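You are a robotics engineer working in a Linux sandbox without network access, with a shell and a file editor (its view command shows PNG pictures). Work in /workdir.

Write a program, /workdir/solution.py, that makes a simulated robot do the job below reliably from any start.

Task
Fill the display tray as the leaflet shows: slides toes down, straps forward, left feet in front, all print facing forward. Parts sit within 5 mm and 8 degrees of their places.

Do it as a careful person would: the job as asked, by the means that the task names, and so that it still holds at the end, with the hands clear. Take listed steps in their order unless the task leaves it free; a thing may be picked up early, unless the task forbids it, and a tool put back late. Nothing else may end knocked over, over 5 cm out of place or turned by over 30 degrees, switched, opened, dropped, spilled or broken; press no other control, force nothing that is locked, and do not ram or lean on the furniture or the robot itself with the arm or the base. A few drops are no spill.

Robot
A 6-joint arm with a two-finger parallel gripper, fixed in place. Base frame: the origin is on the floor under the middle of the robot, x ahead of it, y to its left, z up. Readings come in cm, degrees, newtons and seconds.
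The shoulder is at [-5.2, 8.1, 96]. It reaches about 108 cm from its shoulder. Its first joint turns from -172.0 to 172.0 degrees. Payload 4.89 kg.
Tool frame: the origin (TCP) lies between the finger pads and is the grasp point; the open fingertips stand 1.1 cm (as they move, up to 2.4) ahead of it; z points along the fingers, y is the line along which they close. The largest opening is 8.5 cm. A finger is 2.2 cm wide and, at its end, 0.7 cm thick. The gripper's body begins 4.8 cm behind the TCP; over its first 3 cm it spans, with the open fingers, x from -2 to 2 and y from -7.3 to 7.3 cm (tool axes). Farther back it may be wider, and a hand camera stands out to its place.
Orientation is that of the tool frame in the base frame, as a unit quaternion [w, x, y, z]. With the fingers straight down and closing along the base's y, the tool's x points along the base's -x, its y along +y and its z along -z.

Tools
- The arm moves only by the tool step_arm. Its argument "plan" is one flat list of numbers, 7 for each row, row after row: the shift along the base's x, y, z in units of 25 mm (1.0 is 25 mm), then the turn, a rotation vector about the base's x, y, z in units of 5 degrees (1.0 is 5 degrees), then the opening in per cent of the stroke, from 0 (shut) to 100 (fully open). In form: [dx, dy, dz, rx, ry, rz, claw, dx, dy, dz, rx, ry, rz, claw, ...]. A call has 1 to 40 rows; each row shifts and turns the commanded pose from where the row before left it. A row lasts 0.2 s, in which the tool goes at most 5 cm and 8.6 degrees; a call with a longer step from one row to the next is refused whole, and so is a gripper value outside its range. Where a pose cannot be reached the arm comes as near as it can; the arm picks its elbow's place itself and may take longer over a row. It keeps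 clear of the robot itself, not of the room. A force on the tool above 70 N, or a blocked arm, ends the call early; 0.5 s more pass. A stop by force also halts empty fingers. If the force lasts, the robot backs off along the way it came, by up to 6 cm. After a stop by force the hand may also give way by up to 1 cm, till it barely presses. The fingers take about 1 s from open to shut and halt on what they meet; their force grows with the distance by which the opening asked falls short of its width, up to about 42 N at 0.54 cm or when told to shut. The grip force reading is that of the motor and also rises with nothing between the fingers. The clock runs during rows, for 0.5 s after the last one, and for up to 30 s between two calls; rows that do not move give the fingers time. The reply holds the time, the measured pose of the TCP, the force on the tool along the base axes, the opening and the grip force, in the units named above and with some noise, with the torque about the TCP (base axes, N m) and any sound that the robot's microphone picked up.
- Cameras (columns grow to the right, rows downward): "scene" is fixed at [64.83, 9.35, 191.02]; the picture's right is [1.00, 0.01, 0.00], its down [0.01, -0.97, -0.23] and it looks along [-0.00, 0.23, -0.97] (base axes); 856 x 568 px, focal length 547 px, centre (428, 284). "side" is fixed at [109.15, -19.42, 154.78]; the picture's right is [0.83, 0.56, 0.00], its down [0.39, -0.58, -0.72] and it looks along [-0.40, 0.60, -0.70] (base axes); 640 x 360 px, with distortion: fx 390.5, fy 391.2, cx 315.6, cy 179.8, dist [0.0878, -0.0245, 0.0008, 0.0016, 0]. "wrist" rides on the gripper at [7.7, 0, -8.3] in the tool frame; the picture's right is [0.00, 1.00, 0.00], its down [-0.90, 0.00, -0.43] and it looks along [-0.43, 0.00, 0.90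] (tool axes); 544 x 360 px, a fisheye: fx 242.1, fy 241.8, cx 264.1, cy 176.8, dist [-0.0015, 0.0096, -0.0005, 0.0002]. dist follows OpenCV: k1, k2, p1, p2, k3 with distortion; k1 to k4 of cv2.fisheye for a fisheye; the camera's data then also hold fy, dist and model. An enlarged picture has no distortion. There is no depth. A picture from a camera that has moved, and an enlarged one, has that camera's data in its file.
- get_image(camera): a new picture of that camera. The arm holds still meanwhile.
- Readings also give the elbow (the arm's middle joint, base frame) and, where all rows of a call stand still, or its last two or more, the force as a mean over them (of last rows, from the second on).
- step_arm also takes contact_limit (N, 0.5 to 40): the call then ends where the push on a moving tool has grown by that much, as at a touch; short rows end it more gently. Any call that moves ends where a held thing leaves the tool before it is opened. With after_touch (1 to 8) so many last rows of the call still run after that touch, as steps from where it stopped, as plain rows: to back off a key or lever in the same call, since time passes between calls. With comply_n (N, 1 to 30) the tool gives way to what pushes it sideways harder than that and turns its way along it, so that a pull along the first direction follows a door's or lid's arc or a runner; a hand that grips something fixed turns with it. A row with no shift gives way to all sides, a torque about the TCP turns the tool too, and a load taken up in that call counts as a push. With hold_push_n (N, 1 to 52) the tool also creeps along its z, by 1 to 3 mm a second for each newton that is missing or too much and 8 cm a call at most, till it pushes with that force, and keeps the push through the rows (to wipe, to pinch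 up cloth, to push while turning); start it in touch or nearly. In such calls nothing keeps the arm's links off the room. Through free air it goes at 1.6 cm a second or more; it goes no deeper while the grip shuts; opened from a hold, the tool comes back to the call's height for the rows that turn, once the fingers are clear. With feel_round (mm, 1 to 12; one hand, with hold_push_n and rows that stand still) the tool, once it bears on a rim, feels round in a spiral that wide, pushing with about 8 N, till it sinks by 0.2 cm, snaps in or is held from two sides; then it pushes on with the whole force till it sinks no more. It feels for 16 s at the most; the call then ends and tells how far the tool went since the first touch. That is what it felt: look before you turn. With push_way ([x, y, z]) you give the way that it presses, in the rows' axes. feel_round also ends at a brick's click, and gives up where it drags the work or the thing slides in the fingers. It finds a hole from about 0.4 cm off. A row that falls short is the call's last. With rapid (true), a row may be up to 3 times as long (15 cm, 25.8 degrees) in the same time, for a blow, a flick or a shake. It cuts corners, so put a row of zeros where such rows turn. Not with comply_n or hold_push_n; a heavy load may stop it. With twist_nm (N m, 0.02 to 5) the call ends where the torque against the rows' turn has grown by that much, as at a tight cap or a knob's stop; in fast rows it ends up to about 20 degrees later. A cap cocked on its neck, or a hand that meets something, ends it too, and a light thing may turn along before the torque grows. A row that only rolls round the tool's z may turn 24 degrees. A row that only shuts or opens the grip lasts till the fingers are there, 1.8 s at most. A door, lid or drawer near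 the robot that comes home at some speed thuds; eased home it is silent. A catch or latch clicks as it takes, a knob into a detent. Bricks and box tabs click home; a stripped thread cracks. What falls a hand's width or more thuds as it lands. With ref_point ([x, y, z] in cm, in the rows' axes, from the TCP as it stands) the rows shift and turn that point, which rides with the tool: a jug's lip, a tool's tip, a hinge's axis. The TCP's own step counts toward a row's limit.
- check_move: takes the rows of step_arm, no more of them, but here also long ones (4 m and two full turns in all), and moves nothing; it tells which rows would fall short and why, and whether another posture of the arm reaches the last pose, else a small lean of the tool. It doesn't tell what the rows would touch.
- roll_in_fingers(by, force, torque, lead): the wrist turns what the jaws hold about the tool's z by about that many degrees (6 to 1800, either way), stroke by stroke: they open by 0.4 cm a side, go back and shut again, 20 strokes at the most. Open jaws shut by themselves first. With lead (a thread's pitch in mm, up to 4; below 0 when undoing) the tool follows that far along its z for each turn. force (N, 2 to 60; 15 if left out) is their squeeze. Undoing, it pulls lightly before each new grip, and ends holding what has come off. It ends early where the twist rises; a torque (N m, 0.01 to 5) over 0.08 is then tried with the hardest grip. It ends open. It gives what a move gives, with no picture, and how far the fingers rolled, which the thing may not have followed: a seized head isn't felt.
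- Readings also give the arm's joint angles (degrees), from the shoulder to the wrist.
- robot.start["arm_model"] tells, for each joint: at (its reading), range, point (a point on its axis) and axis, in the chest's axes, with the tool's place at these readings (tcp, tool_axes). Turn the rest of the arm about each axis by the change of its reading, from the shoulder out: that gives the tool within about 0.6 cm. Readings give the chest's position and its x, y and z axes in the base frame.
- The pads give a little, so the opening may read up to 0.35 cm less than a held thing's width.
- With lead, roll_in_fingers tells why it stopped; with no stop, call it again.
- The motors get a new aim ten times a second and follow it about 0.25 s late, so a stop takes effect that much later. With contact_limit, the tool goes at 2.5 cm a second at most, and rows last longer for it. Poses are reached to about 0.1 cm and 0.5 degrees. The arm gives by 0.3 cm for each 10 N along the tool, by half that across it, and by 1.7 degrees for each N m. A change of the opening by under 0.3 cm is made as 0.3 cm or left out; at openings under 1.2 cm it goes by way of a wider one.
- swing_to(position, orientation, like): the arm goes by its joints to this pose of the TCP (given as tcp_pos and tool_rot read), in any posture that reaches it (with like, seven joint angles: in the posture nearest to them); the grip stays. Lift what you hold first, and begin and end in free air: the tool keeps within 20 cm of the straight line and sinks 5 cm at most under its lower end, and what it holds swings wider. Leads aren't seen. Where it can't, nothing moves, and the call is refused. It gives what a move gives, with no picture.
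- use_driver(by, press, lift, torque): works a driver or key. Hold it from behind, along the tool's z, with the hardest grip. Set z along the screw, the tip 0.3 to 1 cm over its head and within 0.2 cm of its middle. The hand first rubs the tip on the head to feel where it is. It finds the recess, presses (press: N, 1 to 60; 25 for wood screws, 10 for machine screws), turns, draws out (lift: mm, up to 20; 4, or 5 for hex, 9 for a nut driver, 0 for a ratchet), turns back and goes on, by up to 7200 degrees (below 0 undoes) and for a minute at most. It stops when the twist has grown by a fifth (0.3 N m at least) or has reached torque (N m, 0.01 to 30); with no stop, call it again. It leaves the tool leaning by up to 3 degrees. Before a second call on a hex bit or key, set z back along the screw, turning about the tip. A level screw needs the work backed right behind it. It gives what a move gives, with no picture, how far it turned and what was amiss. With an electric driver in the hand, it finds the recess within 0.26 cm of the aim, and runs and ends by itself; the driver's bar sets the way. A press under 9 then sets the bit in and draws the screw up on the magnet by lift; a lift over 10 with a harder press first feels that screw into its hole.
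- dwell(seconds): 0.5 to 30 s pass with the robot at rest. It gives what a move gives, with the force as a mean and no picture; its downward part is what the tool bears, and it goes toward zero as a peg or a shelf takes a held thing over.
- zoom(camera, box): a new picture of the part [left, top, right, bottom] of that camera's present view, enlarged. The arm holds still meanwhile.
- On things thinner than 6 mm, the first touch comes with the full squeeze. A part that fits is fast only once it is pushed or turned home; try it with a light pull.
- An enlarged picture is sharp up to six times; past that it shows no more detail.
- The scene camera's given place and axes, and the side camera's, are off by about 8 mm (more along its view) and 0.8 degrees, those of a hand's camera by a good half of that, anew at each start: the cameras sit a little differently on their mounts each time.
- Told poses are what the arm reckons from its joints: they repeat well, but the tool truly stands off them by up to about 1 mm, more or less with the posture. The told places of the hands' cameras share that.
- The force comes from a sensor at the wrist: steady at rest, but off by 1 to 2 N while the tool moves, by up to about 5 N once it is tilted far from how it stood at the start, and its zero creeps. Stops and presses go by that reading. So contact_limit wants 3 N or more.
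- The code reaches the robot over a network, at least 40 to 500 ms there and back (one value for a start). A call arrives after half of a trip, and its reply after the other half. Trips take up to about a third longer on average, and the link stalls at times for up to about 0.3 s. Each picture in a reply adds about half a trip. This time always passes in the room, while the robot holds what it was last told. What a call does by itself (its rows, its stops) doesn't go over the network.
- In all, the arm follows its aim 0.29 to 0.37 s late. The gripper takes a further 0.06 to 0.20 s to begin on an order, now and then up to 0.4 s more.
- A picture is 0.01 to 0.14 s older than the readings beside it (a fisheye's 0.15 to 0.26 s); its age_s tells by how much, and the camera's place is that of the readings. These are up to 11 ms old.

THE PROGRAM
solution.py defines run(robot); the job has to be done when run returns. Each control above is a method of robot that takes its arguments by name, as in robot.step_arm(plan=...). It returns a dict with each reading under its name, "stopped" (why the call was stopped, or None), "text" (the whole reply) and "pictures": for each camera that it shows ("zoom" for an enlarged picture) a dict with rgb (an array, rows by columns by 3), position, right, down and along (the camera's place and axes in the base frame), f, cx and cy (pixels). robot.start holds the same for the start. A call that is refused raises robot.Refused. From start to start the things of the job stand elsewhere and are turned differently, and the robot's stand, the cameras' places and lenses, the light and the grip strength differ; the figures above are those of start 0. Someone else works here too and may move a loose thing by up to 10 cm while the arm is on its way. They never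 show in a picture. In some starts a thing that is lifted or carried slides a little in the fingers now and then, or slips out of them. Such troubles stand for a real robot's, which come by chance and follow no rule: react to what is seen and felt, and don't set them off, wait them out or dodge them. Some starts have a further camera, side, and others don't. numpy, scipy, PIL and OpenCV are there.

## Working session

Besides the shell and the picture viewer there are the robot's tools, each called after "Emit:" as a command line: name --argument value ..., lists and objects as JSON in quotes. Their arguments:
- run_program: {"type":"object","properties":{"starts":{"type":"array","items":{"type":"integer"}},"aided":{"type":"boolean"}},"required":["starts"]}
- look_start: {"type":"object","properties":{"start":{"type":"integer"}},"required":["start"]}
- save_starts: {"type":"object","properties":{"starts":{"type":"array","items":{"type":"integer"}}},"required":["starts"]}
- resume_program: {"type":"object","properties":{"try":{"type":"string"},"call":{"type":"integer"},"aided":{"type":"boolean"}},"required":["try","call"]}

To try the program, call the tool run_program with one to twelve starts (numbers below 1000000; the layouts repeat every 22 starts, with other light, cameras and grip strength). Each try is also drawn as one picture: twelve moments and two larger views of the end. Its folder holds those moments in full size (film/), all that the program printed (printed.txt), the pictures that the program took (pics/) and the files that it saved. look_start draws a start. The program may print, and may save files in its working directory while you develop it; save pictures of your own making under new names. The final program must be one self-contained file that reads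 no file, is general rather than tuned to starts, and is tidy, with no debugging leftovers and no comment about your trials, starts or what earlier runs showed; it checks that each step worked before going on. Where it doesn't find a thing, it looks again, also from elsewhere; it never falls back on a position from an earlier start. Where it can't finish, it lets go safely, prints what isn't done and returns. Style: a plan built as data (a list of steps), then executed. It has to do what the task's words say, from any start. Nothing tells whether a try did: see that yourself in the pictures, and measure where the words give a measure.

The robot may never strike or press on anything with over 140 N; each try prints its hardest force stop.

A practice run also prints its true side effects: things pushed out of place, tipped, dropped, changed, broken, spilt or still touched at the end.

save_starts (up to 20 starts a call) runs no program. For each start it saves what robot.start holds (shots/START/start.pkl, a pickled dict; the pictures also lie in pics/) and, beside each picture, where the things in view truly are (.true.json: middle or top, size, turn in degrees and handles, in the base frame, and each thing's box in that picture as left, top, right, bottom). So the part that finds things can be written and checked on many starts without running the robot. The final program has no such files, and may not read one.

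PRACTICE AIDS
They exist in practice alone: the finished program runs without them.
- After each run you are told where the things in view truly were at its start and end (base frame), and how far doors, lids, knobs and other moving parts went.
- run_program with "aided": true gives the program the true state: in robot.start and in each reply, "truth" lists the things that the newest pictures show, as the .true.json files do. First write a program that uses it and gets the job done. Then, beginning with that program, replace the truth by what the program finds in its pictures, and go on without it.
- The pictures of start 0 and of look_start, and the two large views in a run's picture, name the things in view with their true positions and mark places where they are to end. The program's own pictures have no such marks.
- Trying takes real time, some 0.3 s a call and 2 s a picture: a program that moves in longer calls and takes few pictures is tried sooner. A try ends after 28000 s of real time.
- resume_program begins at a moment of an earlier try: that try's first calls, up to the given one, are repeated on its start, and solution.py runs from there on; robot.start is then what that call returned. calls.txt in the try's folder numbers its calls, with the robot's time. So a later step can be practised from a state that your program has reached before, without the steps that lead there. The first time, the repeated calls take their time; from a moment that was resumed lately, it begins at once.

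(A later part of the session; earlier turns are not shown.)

```bash
cd /workdir && wc -l src/*.py && cat dev/mk.sh && cat src/a_core.py
```

```text
  249 src/a_core.py
  358 src/b_vision.py
  238 src/c_things.py
  143 src/d_cell.py
  698 src/e_parts.py
  137 src/f_slides.py
  180 src/g_job.py
 2003 total
cd /workdir; cat src/[a-z]_*.py > solution.py; for f in "$@"; do cat dev/$f.py >> solution.py; done; python3 -c "import ast;ast.parse(open('solution.py').read())"
"""Fill the display tray as the leaflet shows.

The job is the list PLAN at the end of this file. Each step finds its part with the cameras, takes
it, puts it in its place and looks whether it sits there.
Lengths are in cm, angles in degrees, and poses are 4 x 4 matrices in the base frame.
"""
from contextlib import suppress
from dataclasses import dataclass, field, replace
from functools import cache, cached_property
from itertools import product

import cv2
import numpy as np
from numpy.linalg import inv, norm
from scipy.ndimage import map_coordinates
from scipy.spatial.transform import Rotation


class Trouble(Exception):
    """Something did not go as planned."""


class EmptyHand(Trouble):
    """The fingers were told to shut, and hold nothing."""


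# ---------------------------------------------------------------------------------------- poses

X, Y, Z = np.eye(3)


def unit(v):
    return v / np.maximum(norm(v, axis=-1, keepdims=True), 1e-9)


def frame(origin, axes):
    pose = np.eye(4)
    pose[:3, :3], pose[:3, 3] = axes, origin
    return pose


def shift(x=0.0, y=0.0, z=0.0):
    return frame((x, y, z), np.eye(3))


def turn(axis, angle):
    return frame((0, 0, 0), cv2.Rodrigues(np.radians(angle) * np.asarray(axis, float))[0])


def nudge(six):
    """The pose given by a shift and a rotation vector."""
    return shift(*six[:3]) @ turn(six[3:6], 1)


def rotation_vector(pose):
    return Rotation.from_matrix(pose[:3, :3]).as_rotvec(degrees=True)


def apply(pose, points):
    return np.asarray(points, float) @ pose[:3, :3].T + pose[:3, 3]


def about(point, pose):
    """The same change of pose, made about a point."""
    return shift(*point) @ pose @ inv(shift(*point))


def at(pose):
    return pose[:3, 3]


def bearing(v):
    return np.degrees(np.arctan2(v[1], v[0]))


def heading(angle):
    return turn(Z, angle)[:3, 0]


def corners(low, high):
    return np.array(list(product(*zip(low, high))), float)


def span(low, high, step):
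    return np.linspace(low, high, int(np.ceil((high - low) / step - 1e-6)) + 1)


def grid(*ranges):
    return np.stack(np.meshgrid(*ranges, indexing="ij"), -1).reshape(-1, len(ranges)).astype(float)


# ------------------------------------------------------------------------------------------ arm

SHOULDER = np.array([6.0, 0.0, 96.0])            # where the first two axes cross
UPPER_ARM, FOREARM, SIDE_STEP, WRIST, HAND = 42.5, 39.2, 13.4, 10.0, 24.21
JOINT_RANGE = np.array([(-168, 168), (-9, 110), (0, 161), (-63, 270), (20, 160), (-173, 173)])
LINK_RADII = (7.3, 7.3, 5.5, 5.5, 5.5, 5.0)      # round the points along the arm, from the elbow on
STROKE = 8.51
DOWN = turn(Y, 180)                              # fingers down, closing along y, camera toward -x
CAMERA = np.array([7.7, 0.0, -8.26])             # in the tool frame
CAMERA_TILT = 25.5


def solve_arm(tool):
    """Joint angles for a tool pose, the reach to spare, and the points along the arm."""
    along = tool[:3, 2]
    wrist = at(tool) - HAND * along - SHOULDER
    q1 = bearing(wrist) - np.degrees(np.arcsin(min(1, SIDE_STEP / norm(wrist[:2]))))
    out, side = heading(q1), heading(q1 + 90)
    link = unit(np.cross(along, side))
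    knuckle = wrist - WRIST * link
    ahead, up = knuckle @ out, knuckle[2]
    stretch = np.hypot(ahead, up)
    q3 = np.arccos(np.clip((stretch**2 - UPPER_ARM**2 - FOREARM**2) / (2 * UPPER_ARM * FOREARM), -1, 1))
    q2 = np.arctan2(ahead, up) - np.arctan2(FOREARM * np.sin(q3), UPPER_ARM + FOREARM * np.cos(q3))
    q4 = q2 + q3 - np.arctan2(-link[2], link @ out)
    q5 = np.arccos(along @ side)
    q6 = np.arctan2(np.cross(tool[:3, 0], link) @ along, -link @ tool[:3, 0])
    elbow = UPPER_ARM * (np.sin(q2) * out + np.cos(q2) * Z)
    chain = [elbow, knuckle - (SIDE_STEP - 0.7) * side, knuckle + side, knuckle, wrist, wrist + 10 * along]
    return np.r_[q1, np.degrees([q2, q3, q4, q5, q6])], UPPER_ARM + FOREARM - stretch, SHOULDER + chain


def tool_axes(q):
    return (turn(Z, q[0]) @ turn(Y, q[1] + q[2] - q[3]) @ turn(X, 90 - q[4]) @ DOWN @ turn(Z, q[5]))[:3, :3]


def reachable(tool, spare=0.5):
    q, left, _ = solve_arm(tool)
    return left >= spare and bool(np.all((q >= JOINT_RANGE[:, 0]) & (q <= JOINT_RANGE[:, 1])))


def outward(point):
    return unit((point - SHOULDER) * (1, 1, 0))


def drawn_in(tool, spare=1.0):
    """The pose, moved toward the robot as far as the reach asks, or away from it as far as the elbow asks."""
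    for _ in range(12):
        q, left, _ = solve_arm(tool)
        if left >= spare and q[1] >= JOINT_RANGE[1, 0]:
            break
        tool = shift(*outward(at(tool)) * (left - spare - 0.05 if left < spare else 2)) @ tool
    return tool


def fingertip(gap):
    """How far the fingertips stand ahead of the TCP at this opening."""
    return np.sqrt(5.75**2 - (gap / 2 - 0.57) ** 2) - 3.3


def fingertips(gap):
    return corners((-1.1, -gap / 2 - 0.7, fingertip(gap)), (1.1, gap / 2 + 0.7, fingertip(gap)))


def hand_balls(gap):
    """Balls (x, y, z, radius) in the tool frame that cover the gripper and its camera."""
    tip, pad = fingertip(gap), gap / 2
    finger = [(x, pad + 0.35, tip - 0.35, 0.35) for x in (-0.8, 0, 0.8)]
    finger += [(x, pad + 0.6, tip - back, 0.65) for x in (-0.5, 0.5) for back in (1.5, 2.8)]
    finger += [(0, pad + 1.2, tip - 4.2, 1.3), (0, pad + 1.8, tip - 5.6, 1.5)]
    finger += [(x, y, -6.6, 1.6) for x in (-0.5, 0.5) for y in (1.2, 3.3, 4.7 + gap / 9)]
    body = [(0, 0, -9.5, 4.0), (0, 0, -13, 4.2), (4.5, 0, -11.5, 2.2), (8.3, 0, -9.7, 2.7)]
    return np.vstack([finger, np.array(finger) * (1, -1, 1, 1), body])


def distance_to(points, boxes):
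    """Each point's distance from the nearest of the boxes (pose, low, high); below 0 inside one."""
    poses, low, high = (np.array(column) for column in zip(*boxes))
    local = (points - poses[:, None, :3, 3]) @ poses[:, :3, :3]
    excess = np.maximum(low[:, None] - local, local - high[:, None])
    return np.min(norm(np.maximum(excess, 0), axis=2) + np.minimum(excess.max(2), 0), axis=0)


def clearance(tool, balls, boxes):
    """The least distance to the boxes from the arm and from balls that ride on the tool."""
    chain = solve_arm(tool)[2]
    links = np.linspace(chain[:-1], chain[1:], 6).reshape(-1, 3)
    radii = np.r_[balls[:, 3], np.linspace(LINK_RADII[:-1], LINK_RADII[1:], 6).ravel()]
    return np.min(distance_to(np.vstack([apply(tool, balls[:, :3]), links]), boxes) - radii)


def straight(start, goal, step=4.0, angle=6.0):
    """Poses along the straight line, the goal included."""
    rotation = rotation_vector(goal @ inv(start))
    count = int(max(1, np.ceil(norm(at(goal) - at(start)) / step), np.ceil(norm(rotation) / angle)))
    return [frame(at(start) + t * (at(goal) - at(start)), (turn(rotation, t) @ start)[:3, :3])
            for t in np.arange(1, count + 1) / count]


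def sweep_round(start, goal):
    """Poses along an arc round the robot, on which the wrist's joints turn evenly."""
    def polar(tool):
        offset = at(tool) - SHOULDER
        return np.r_[bearing(offset), norm(offset[:2]), offset[2], solve_arm(tool)[0]]

    a, b = polar(start), polar(goal)
    change = abs(b - a)
    turning = change[3] + abs((b - a)[4:7] @ (1, 1, -1)) + change[7] + change[8]
    count = int(max(1, change[0] / 3, norm(change[1:3]) / 3.5, turning / 8) + 1)
    stations = np.linspace(a, b, count + 1)[1:-1]
    return [drawn_in(frame(SHOULDER + s[1] * heading(s[0]) + s[2] * Z, tool_axes(s[3:]))) for s in stations] + [goal]


class Arm:
    """Moves the tool and keeps the newest readings."""

    def __init__(self, robot):
        self.robot = robot
        self._read(robot.start)
        self.gap = min(self.width, STROKE)

    def _read(self, reply):
        w, x, y, z = reply["tool_rot"]
        self.pose = frame(reply["tcp_pos"], Rotation.from_quat([x, y, z, w]).as_matrix())
        self.width = reply["width"]
        self.force = np.array(reply.get("mean force", reply["wrist_force"]), float)
        self.stopped = reply["stopped"]

    def follow(self, poses, touch=None):
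        """Go through the poses and come to rest. Returns False if a touch or a stop ended the move early."""
        rows, last = [], self.pose
        for pose in poses:
            for part in straight(last, pose, 4.8, 8.4):
                rows.append((np.r_[(at(part) - at(last)) / 2.5, rotation_vector(part @ inv(last)) / 5], part))
                last = part
        rows += [(np.zeros(6), last)] * 2
        options = {"contact_limit": float(touch)} if touch else {}
        for first in range(0, len(rows), 40):
            batch = rows[first:first + 40]
            plan = [float(value) for row, _ in batch for value in (*row, 100 * self.gap / STROKE)]
            self._read(self.robot.step_arm(plan=plan, **options))
            if self.gap == 0 and self.width < 0.15:
                raise EmptyHand("it is not in the fingers")
            if self.stopped or norm(at(self.pose) - at(batch[-1][1])) > 0.7:
                return False
        return True

    def settle(self, goal):
        """Go to a pose close by, and take out the error that the readings show."""
        for _ in range(4):
            if norm(at(self.pose) - at(goal)) < 0.04 and norm(rotation_vector(goal @ inv(self.pose))) < 0.25:
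                break
            self.follow(straight(self.pose, goal, 1.5))

    def grip(self, gap):
        self.gap = float(np.clip(gap, 0, STROKE))
        self.follow([])
        return self.width
```

```bash
cd /workdir && cat src/b_vision.py
```

```text
# --------------------------------------------------------------------------------------- vision

# Limits of sqrt(red) - sqrt(green) and of sqrt(blue) - sqrt(green), with the wood as white balance.
COLOURS = {
    "blue": [(-9, -0.4, 0.6, 9)], "pink": [(1.3, 4.0, -0.6, 1.05)], "green": [(-9, -0.2, -9, -1.1)],
    "orange": [(2.15, 4.4, -9, -1.8), (0.6, 4.4, -9, -2.85)], "purple": [(0.25, 2.1, 1.05, 9)],
    "red": [(3.7, 12, -2.3, 1.0)], "wood": [(0.65, 2.35, -2.9, -0.95)], "grey": [(-0.45, 0.95, -1.2, 0.45)],
}
WOOD_TINT = np.array([0.27, 0.0, -0.40])         # log of red, green and blue over green


@dataclass
class Camera:
    """What is learnt about a camera: the error of its mount, and its white balance."""
    error: np.ndarray = field(default_factory=lambda: np.zeros(6))
    gain: np.ndarray = field(default_factory=lambda: np.ones(3, np.float32))

    def balance(self, views):
        pixels = np.log(np.vstack([view.rgb[::3, ::3].reshape(-1, 3) for view in views]) + 4)
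        tint = pixels - pixels[:, [1]]
        wood = tint[np.all(abs(tint - WOOD_TINT) < (0.2, 1, 0.22), axis=1)]
        if len(wood) > 500:
            self.gain = np.exp(WOOD_TINT - np.median(wood, axis=0)).astype(np.float32)


class View:
    """An undistorted picture with its camera's pose. A picture from the hand also has the tool's."""

    def __init__(self, picture, camera, tool=None, gap=None):
        self.rgb = cv2.GaussianBlur(picture["rgb"].astype(np.float32), (0, 0), 0.7)
        self.focal, self.centre = picture["f"], np.array([picture["cx"], picture["cy"]]) - 0.5
        axes = Rotation.from_matrix(np.array([picture[k] for k in ("right", "down", "along")]).T).as_matrix()
        self.told = frame(picture["position"] if tool is None else apply(tool, CAMERA), axes)
        self.camera, self.tool, self._channels = camera, tool, {}
        self.free = np.ones(self.rgb.shape[:2], np.uint8)
        if tool is not None:
            self._mask_hand(gap)

    @property
    def pose(self):
        return self.told @ nudge(self.camera.error)

    def pixels(self, local):
        """Where points, given in the camera's frame, lie in the picture."""
        return self.focal * local[..., :2] / np.maximum(local[..., 2:], 0.5) + self.centre

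    def _mask_hand(self, gap):
        tip, pad = fingertip(gap), gap / 2
        finger = [corners((-1.1, pad, tip - 3.8), (1.1, pad + 0.9, tip)),
                  np.vstack([corners((-1.4, pad + 0.2, tip - 3.2), (1.4, pad + 1.7, tip - 3.2)),
                             corners((-2, min(pad, 1), -6), (2, 6.6, -6))])]
        for part in finger + [part * (1, -1, 1) for part in finger] + [corners((-3, -4.5, -8), (3, 4.5, -4.4))]:
            shape = self.pixels(apply(inv(self.pose) @ self.tool, part))
            cv2.fillConvexPoly(self.free, cv2.convexHull(np.round(shape).astype(np.int32)), 0)

    def channel(self, name):
        """A picture of one quality: how well a colour is met, brightness, thin bright lines or all hues."""
        if name not in self._channels:
            root = np.sqrt(self.rgb * self.camera.gain)
            red, green, blue = np.moveaxis(root, 2, 0)
            if name in COLOURS:
                a, b = red - green, blue - green
                inside = [np.min([a - a0, a1 - a, b - b0, b1 - b], axis=0) for a0, a1, b0, b1 in COLOURS[name]]
                image = np.clip(0.5 + np.max(inside, axis=0) / 0.7, 0, 1)
            elif name == "bright":
                image = root.mean(2) / 1.5
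            elif name == "rim":
                image = np.maximum(blue - 0.7 * red, 1.5) / 1.2
            elif name == "line":
                size = 2 * int(0.5 * self.focal / (at(self.pose)[2] - TABLE - 8)) + 3
                hill = cv2.morphologyEx(self.channel("bright"), cv2.MORPH_TOPHAT, np.ones((size, size)))
                image = np.tanh(2.5 * hill) * self.channel("wood")
            elif name == "plain":
                lines = self.line_distances.min(0)
                image = self.channel("wood") * np.clip(lines / 6, 0, 1)
            else:
                image = np.dstack([root.mean(2) / 1.5, (red - green) / 1.5, (blue - green) / 1.5])
            self._channels[name] = np.ascontiguousarray(image, np.float32)
        return self._channels[name]

    @cached_property
    def line_distances(self):
        """For each of eight directions, the pixels' distance from the nearest straight edge that runs that way."""
        bright, _, blue = np.moveaxis(self.channel("hues"), 2, 0)
        finder = cv2.createLineSegmentDetector(cv2.LSD_REFINE_NONE, 0.7, 0.6, 1.1)
        found = [finder.detect(np.clip(image, 0, 255).astype(np.uint8))[0] for image in (24 * bright, 150 + 50 * blue)]
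        sheets = np.ones((8, *bright.shape), np.uint8)
        for start, end in (line.reshape(2, 2) for lines in found if lines is not None for line in lines):
            if norm(end - start) > 12:
                for k in (-0.5, 0.5):
                    cv2.line(sheets[round(bearing(end - start) / 22.5 + k) % 8], *np.int32(np.round([start, end])), 0)
        return np.array([cv2.distanceTransform(sheet, cv2.DIST_L2, 3) for sheet in sheets])

    def flattened(self, image, plane, half, step):
        """The image laid onto a plane, as a square map round the plane's origin, with rows along y."""
        local = inv(self.pose) @ plane @ shift(-half * step, -half * step)
        lens = np.array([[self.focal, 0, self.centre[0]], [0, self.focal, self.centre[1]], [0, 0, 1]])
        mapping = lens @ np.c_[local[:3, :2] * step, at(local)]
        size = 2 * half + 1
        flat = cv2.warpPerspective(image, mapping, (size, size), flags=cv2.INTER_LINEAR | cv2.WARP_INVERSE_MAP)
        return flat * (np.add.outer(np.arange(size) * mapping[2, 1], np.arange(size) * mapping[2, 0]) > -mapping[2, 2])


def plan_view(views, name, plane, half, step):
    """The mean of the views' channel on a plane, and how many of them show each spot."""
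    total = sum(view.flattened(view.channel(name) * view.free, plane, half, step) for view in views)
    count = sum(view.flattened(view.free.astype(np.float32), plane, half, step) for view in views)
    return total / np.maximum(count, 1), count


def scan(views, pattern, centre, radius, yaws, step, count=1):
    """The best (score, pose) on the table for a pattern of level patches.

    A patch is (channel, height, x0, x1, y0, y1, weight), and adds its weighted mean to the score.
    """
    inner = int(radius / step)
    half = inner + int(max(np.hypot(max(map(abs, p[2:4])), max(map(abs, p[4:6]))) for p in pattern) / step) + 2
    maps = {key: plan_view(views, key[0], shift(centre[0], centre[1], TABLE + key[1]), half, step)[0]
            for key in {patch[:2] for patch in pattern}}
    found = []
    for yaw in yaws:
        spin = cv2.getRotationMatrix2D((half, half), float(yaw), 1)
        sums = {key: cv2.integral(cv2.warpAffine(image, spin, image.shape), sdepth=cv2.CV_32F)
                for key, image in maps.items()}
        score = np.zeros((2 * inner + 1,) * 2, np.float32)
        for patch in pattern:
            x0, x1, y0, y1 = (half - inner + round(v / step) + k for v, k in zip(patch[2:6], (0, 1, 0, 1)))
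            a, b, c, d = (sums[patch[:2]][y:y + len(score), x:x + len(score)] for y in (y0, y1) for x in (x0, x1))
            score += (d - b - c + a) * (patch[6] / ((x1 - x0) * (y1 - y0)))
        for _ in range(count):
            _, best, _, spot = cv2.minMaxLoc(score)
            offset = (np.array(spot) - inner) * step
            found.append((best, shift(centre[0], centre[1], TABLE) @ turn(Z, yaw) @ shift(*offset)))
            cv2.circle(score, spot, int(3 / step), -9, -1)
    kept = []
    for best, pose in sorted(found, key=lambda item: -item[0]):
        if all(norm(at(pose) - at(other)) > 3 for _, other in kept):
            kept.append((best, pose))
    return kept[:count]


def edge(start, end, out, step=0.4):
    """Marks along a straight edge: rows of a point, the edge's way and the way out of the thing."""
    start, end = np.array(start, float), np.array(end, float)
    count = max(2, round(norm(end - start) / step))
    points = start + (np.arange(count)[:, None] + 0.5) / count * (end - start)
    return np.c_[points, np.tile(np.r_[unit(end - start), out], (count, 1))]


def strip(start, end, across, width=0.3, step=0.4):
    """Marks along both sides of a narrow face."""
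    return np.vstack([edge(start + side * across * width / 2, end + side * across * width / 2, side * across, step)
                      for side in (-1, 1)])


def outline(parts, eye, step=0.3):
    """Marks along the outline of a union of convex parts, as seen from eye."""
    ahead = unit(np.vstack(parts).mean(0) - eye)
    first = unit(np.cross(ahead, np.eye(3)[np.argmin(abs(ahead))]))
    axes = np.c_[first, np.cross(ahead, first), ahead]

    def flat(points):
        local = (points - eye) @ axes
        return local[:, :2] / np.maximum(local[:, 2:], 0.5)

    rings = [part[cv2.convexHull(flat(part).astype(np.float32), returnPoints=False)[:, 0]] for part in parts]
    marks = []
    for ring in rings:
        sides = np.roll(ring, -1, 0) - ring
        ends = np.cumsum(norm(np.cross(sides, unit(ring - eye)), axis=1))
        starts, along = np.r_[0, ends[:-1]], np.arange(step / 2, ends[-1], step)
        k = np.searchsorted(ends, along)
        points = ring[k] + sides[k] * ((along - starts[k]) / (ends[k] - starts[k]))[:, None]
        out = unit(np.cross(sides[k], points - eye))
        probes, clear = flat(points + 0.05 * out), np.ones(len(k), bool)
        for other in rings:
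            shape = flat(other)
            way, offset = np.roll(shape, -1, 0) - shape, probes[:, None] - shape
            clear &= np.any(way[:, 0] * offset[..., 1] - way[:, 1] * offset[..., 0] < 0, axis=1)
        marks.append(np.c_[points, unit(sides[k]), out][clear])
    return np.vstack(marks)


def free_share(eye, points, boxes):
    """How far along the way from eye to each point the first box is met; 1 where none is."""
    share = np.ones(len(points))
    for pose, low, high in boxes:
        start, end = apply(inv(pose), eye), apply(inv(pose), points)
        times = (np.array([low, high])[:, None] - start) / (end - start + 1e-9)
        enter, leave = np.maximum(times.min(0).max(1), 0), times.max(0).min(1)
        share = np.where(enter < leave, np.minimum(share, enter), share)
    return share


def unhidden(cues, boxes):
    """The cues without the marks that lie behind boxes, which are given in the same frame."""
    return lambda eye: [(name, marks[free_share(eye, marks[:, :3], boxes) == 1]) for name, marks in cues(eye)]


def find_edges(view, name, local, marks, reach):
    """Look across each mark for a drop of the channel (for "hues": any change) within reach.

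    Returns, for the marks in sight, their points, the edges' pixels, the normals, the pixels per cm
    and whether an edge was found.
    """
    points = apply(local, marks[:, :3])
    spot = view.pixels(points)
    way = unit(view.pixels(points + 0.02 * marks[:, 3:6] @ local[:3, :3].T) - spot)
    normal = way[:, ::-1] * (-1, 1)
    outer = view.pixels(points + 0.02 * marks[:, 6:9] @ local[:3, :3].T) - spot
    normal *= np.where(np.sum(outer * normal, axis=1, keepdims=True) < 0, -1, 1)
    shown = (points[:, 2] > 3) & (map_coordinates(view.free, spot[:, ::-1].T, order=0) > 0)
    points, spot, way, normal = points[shown], spot[shown], way[shown], normal[shown]
    scale = view.focal / points[:, 2]
    if not len(points):
        return marks[shown, :3], spot, normal, scale, scale > 0
    ticks = np.arange(-12, 13)
    pitch = np.maximum(reach * scale, 2.5) / 9
    lines = (spot[:, None] + (pitch[:, None] * ticks)[..., None] * normal[:, None]).astype(np.float32)
    profile = sum(cv2.remap(view.channel(name), lines + np.float32(k * way[:, None]), None, cv2.INTER_LINEAR,
                            borderMode=cv2.BORDER_REPLICATE) for k in (-2, -1, 0, 1, 2)) / 5
    drop = profile[:, :-4] - profile[:, 4:]
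    drop = norm(drop, axis=2) if drop.ndim == 3 else drop
    peak = (drop[:, 1:-1] >= drop[:, :-2]) & (drop[:, 1:-1] > drop[:, 2:])
    k = np.argmax(np.sqrt(np.maximum(drop[:, 1:-1], 0)) * peak * np.exp(-0.5 * (ticks[3:-3] / 8) ** 2), axis=1)
    before, top, after = (drop[np.arange(len(k)), k + j] for j in range(3))
    offset = ticks[3:-3][k] + np.clip(0.5 * (before - after) / np.minimum(before - 2 * top + after, -1e-6), -1, 1)
    found = peak[np.arange(len(k)), k] & (top > 0.1)
    return marks[shown, :3], spot + (offset * pitch)[:, None] * normal, normal, scale, found


def adjust(views, cues, placing, spread, reaches):
    """Vary numbers, from 0 and within their spread, till a model's edges lie on those in the views.

    placing(numbers, view) gives the model's pose in the camera's frame, and cues(eye) its pairs of
    channel and marks. Returns the numbers, and the share of the marks that then lie on an edge.
    """
    spread = np.array(spread, float)
    numbers, loose = np.zeros(len(spread)), np.flatnonzero(spread)
    for reach in reaches:
        groups = []
        for view in views:
            local = placing(numbers, view)
            rows = [find_edges(view, name, local, marks, reach) for name, marks in cues(at(inv(local)))]
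            groups.append([np.concatenate(column) for column in zip(*rows)])
        scale, found = (np.concatenate([group[k] for group in groups]) for k in (3, 4))

        def misses(values):
            return np.concatenate([np.sum((view.pixels(apply(placing(values, view), points)) - edges) * normal, axis=1)
                                   for view, (points, edges, normal, _, _) in zip(views, groups)])

        miss = misses(numbers)
        slope = np.array([(misses(numbers + 1e-3 * np.eye(len(spread))[k]) - miss) / 1e-3 for k in loose]).T
        width, change = np.maximum(0.45 * reach * scale, 1.0), np.zeros(len(loose))
        for _ in range(4):
            weight = found / (1 + ((miss + slope @ change) / width) ** 2) ** 2 / (2 * width) ** 2
            stiffness = slope.T @ (slope * weight[:, None]) + np.diag(spread[loose] ** -2)
            change = -np.linalg.solve(stiffness, slope.T @ (weight * miss) + numbers[loose] / spread[loose] ** 2)
        numbers[loose] += change
    close = found & (abs(miss + slope @ change) < np.maximum(0.08 * scale, 1.0))
    return numbers, close.sum() / max(len(close), 30)


def fit(views, cues, pose, spread, reaches=(0.8, 0.5, 0.3, 0.2, 0.12, 0.12), held=False):
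    """Refine the pose of a thing, in the room or (held) in the tool's frame. Also gives the share that fits."""
    start = {view: inv(view.pose) @ (view.tool @ pose if held else pose) for view in views}
    numbers, share = adjust(views, cues, lambda values, view: start[view] @ nudge(values), spread, reaches)
    return pose @ nudge(numbers), share


@dataclass
class Appearance:
    """What a thing looks like, however it lies.

    A patch is a channel and the points that have it. A coloured thing has patches on it and, as others,
    patches beside it. A card has patches on its front, others on its back, and marks along its edges.
    """
    patches: list
    others: list
    marks: np.ndarray = None


class Hunt:
    """Finds a thing that may lie in any pose, by scoring random poses and varying the best ones further."""

    # poses kept, rounds, cm and degrees of change, pixels by which edges may be off
    STAGES = ((2500, 10, 2.0, 16, 11), (800, 25, 1.2, 10, 7), (250, 50, 0.7, 6, 4), (80, 80, 0.35, 3, 2.5))

    def __init__(self, appearance, views, boxes, decoys):
        """Nothing is sought behind the boxes, nor in line with the decoys, which are boxes too."""
        self.appearance, self.views, self.depths = appearance, views, []
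        self.body = np.vstack([points for _, points in appearance.patches])
        self.random = np.random.default_rng(0)
        for view in views:
            rows, columns = view.free.shape
            rays = (grid(range(1, rows, 3), range(1, columns, 3))[:, ::-1] - view.centre) / view.focal
            eye, far = at(view.pose), apply(view.pose, 100 * np.c_[rays, np.ones(len(rays))])
            depth = 100 * free_share(eye, far, boxes) * (free_share(eye, far, decoys) == 1)
            depth = cv2.resize(depth.reshape((rows + 1) // 3, -1), (columns, rows), interpolation=cv2.INTER_NEAREST)
            self.depths.append(np.pad((depth * view.free)[1:-1, 1:-1], 1))

    def evidence(self, view, depth, poses, slack):
        """How much one view speaks for each pose. Hidden points add nothing."""
        local, thing = (inv(view.pose) @ poses).astype(np.float32), self.appearance

        def project(points):
            points = points.astype(np.float32) @ local[:, :3, :3].transpose(0, 2, 1) + local[:, None, :3, 3]
            spot = view.pixels(points)
            column, row = np.moveaxis(np.clip(spot + 0.5, 0, np.array(depth.shape[::-1]) - 1).astype(int), 2, 0)
            return spot, (row, column), points[..., 2] < depth[row, column] + 0.7

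        def area(patches, usual):
            return np.hstack([(view.channel(name)[index] - usual) * shown
                              for name, points in patches for _, index, shown in [project(points)]]).mean(1)

        if thing.marks is None:
            return area(thing.patches, 0.4) - 0.6 * area(thing.others, 0)
        facing = np.sum(local[:, :3, 1] * unit(local[:, :3, 3]), axis=1)
        face = np.where(facing > 0, area(thing.patches, 0.9), area(thing.others, 0.9))
        spot, (row, column), shown = project(thing.marks[:, :3])
        way = project(thing.marks[:, :3] + thing.marks[:, 3:6])[0] - spot
        sheet = np.round(bearing(np.moveaxis(way, 2, 0)) / 22.5).astype(int) % 8
        near = 1 / (1 + (view.line_distances[sheet, row, column] / slack) ** 2)
        edges = np.mean((near - 0.3) * shown * np.minimum(norm(way, axis=2) / 5, 1), axis=1)
        return edges + face * np.minimum(2 * abs(facing), 0.8)

    def score(self, poses, slack=2.5):
        return np.mean([self.evidence(*pair, poses, slack) for pair in zip(self.views, self.depths)], axis=0)

    def varied(self, poses, reach, angle):
        """Each pose shifted and turned about its middle at random, and kept over the table."""
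        change = self.random.normal(size=(len(poses), 6)) * self.random.uniform(0.1, 1, (len(poses), 6))
        poses, middle = poses.copy(), self.body.mean(0)
        places = poses[:, :3, :3] @ middle + poses[:, :3, 3] + reach * change[:, :3]
        poses[:, :3, :3] = poses[:, :3, :3] @ Rotation.from_rotvec(angle * change[:, 3:], degrees=True).as_matrix()
        poses[:, :3, 3] = places - poses[:, :3, :3] @ middle
        poses[:, 2, 3] = np.maximum(poses[:, 2, 3], TABLE - (poses[:, 2, :3] @ self.body.T).min(1))
        return poses

    def best(self, seeds, count):
        """The best poses that differ from each other, starting near the seeds and far round them."""
        seeds = np.array(seeds)[np.arange(15000) % len(seeds)]
        poses = np.vstack([self.varied(seeds, *spread) for spread in ((2, 15), (6, 60), (10, 150), (16, 150))])
        scores = np.hstack([self.score(batch, 12) for batch in np.split(poses, 20)])
        for keep, rounds, reach, angle, slack in self.STAGES:
            poses = poses[np.argsort(-scores)[:keep]]
            scores = self.score(poses, slack)
            for _ in range(rounds):
                trials = self.varied(poses, reach, angle)
                gains = self.score(trials, slack) - scores
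                poses[gains > 0], scores = trials[gains > 0], scores + np.maximum(gains, 0)
        found = []
        for pose in poses[np.argsort(-scores)]:
            if all(abs(apply(pose, self.body) - apply(other, self.body)).max() > 2 for other in found):
                found.append(pose)
        return found[:count]
```

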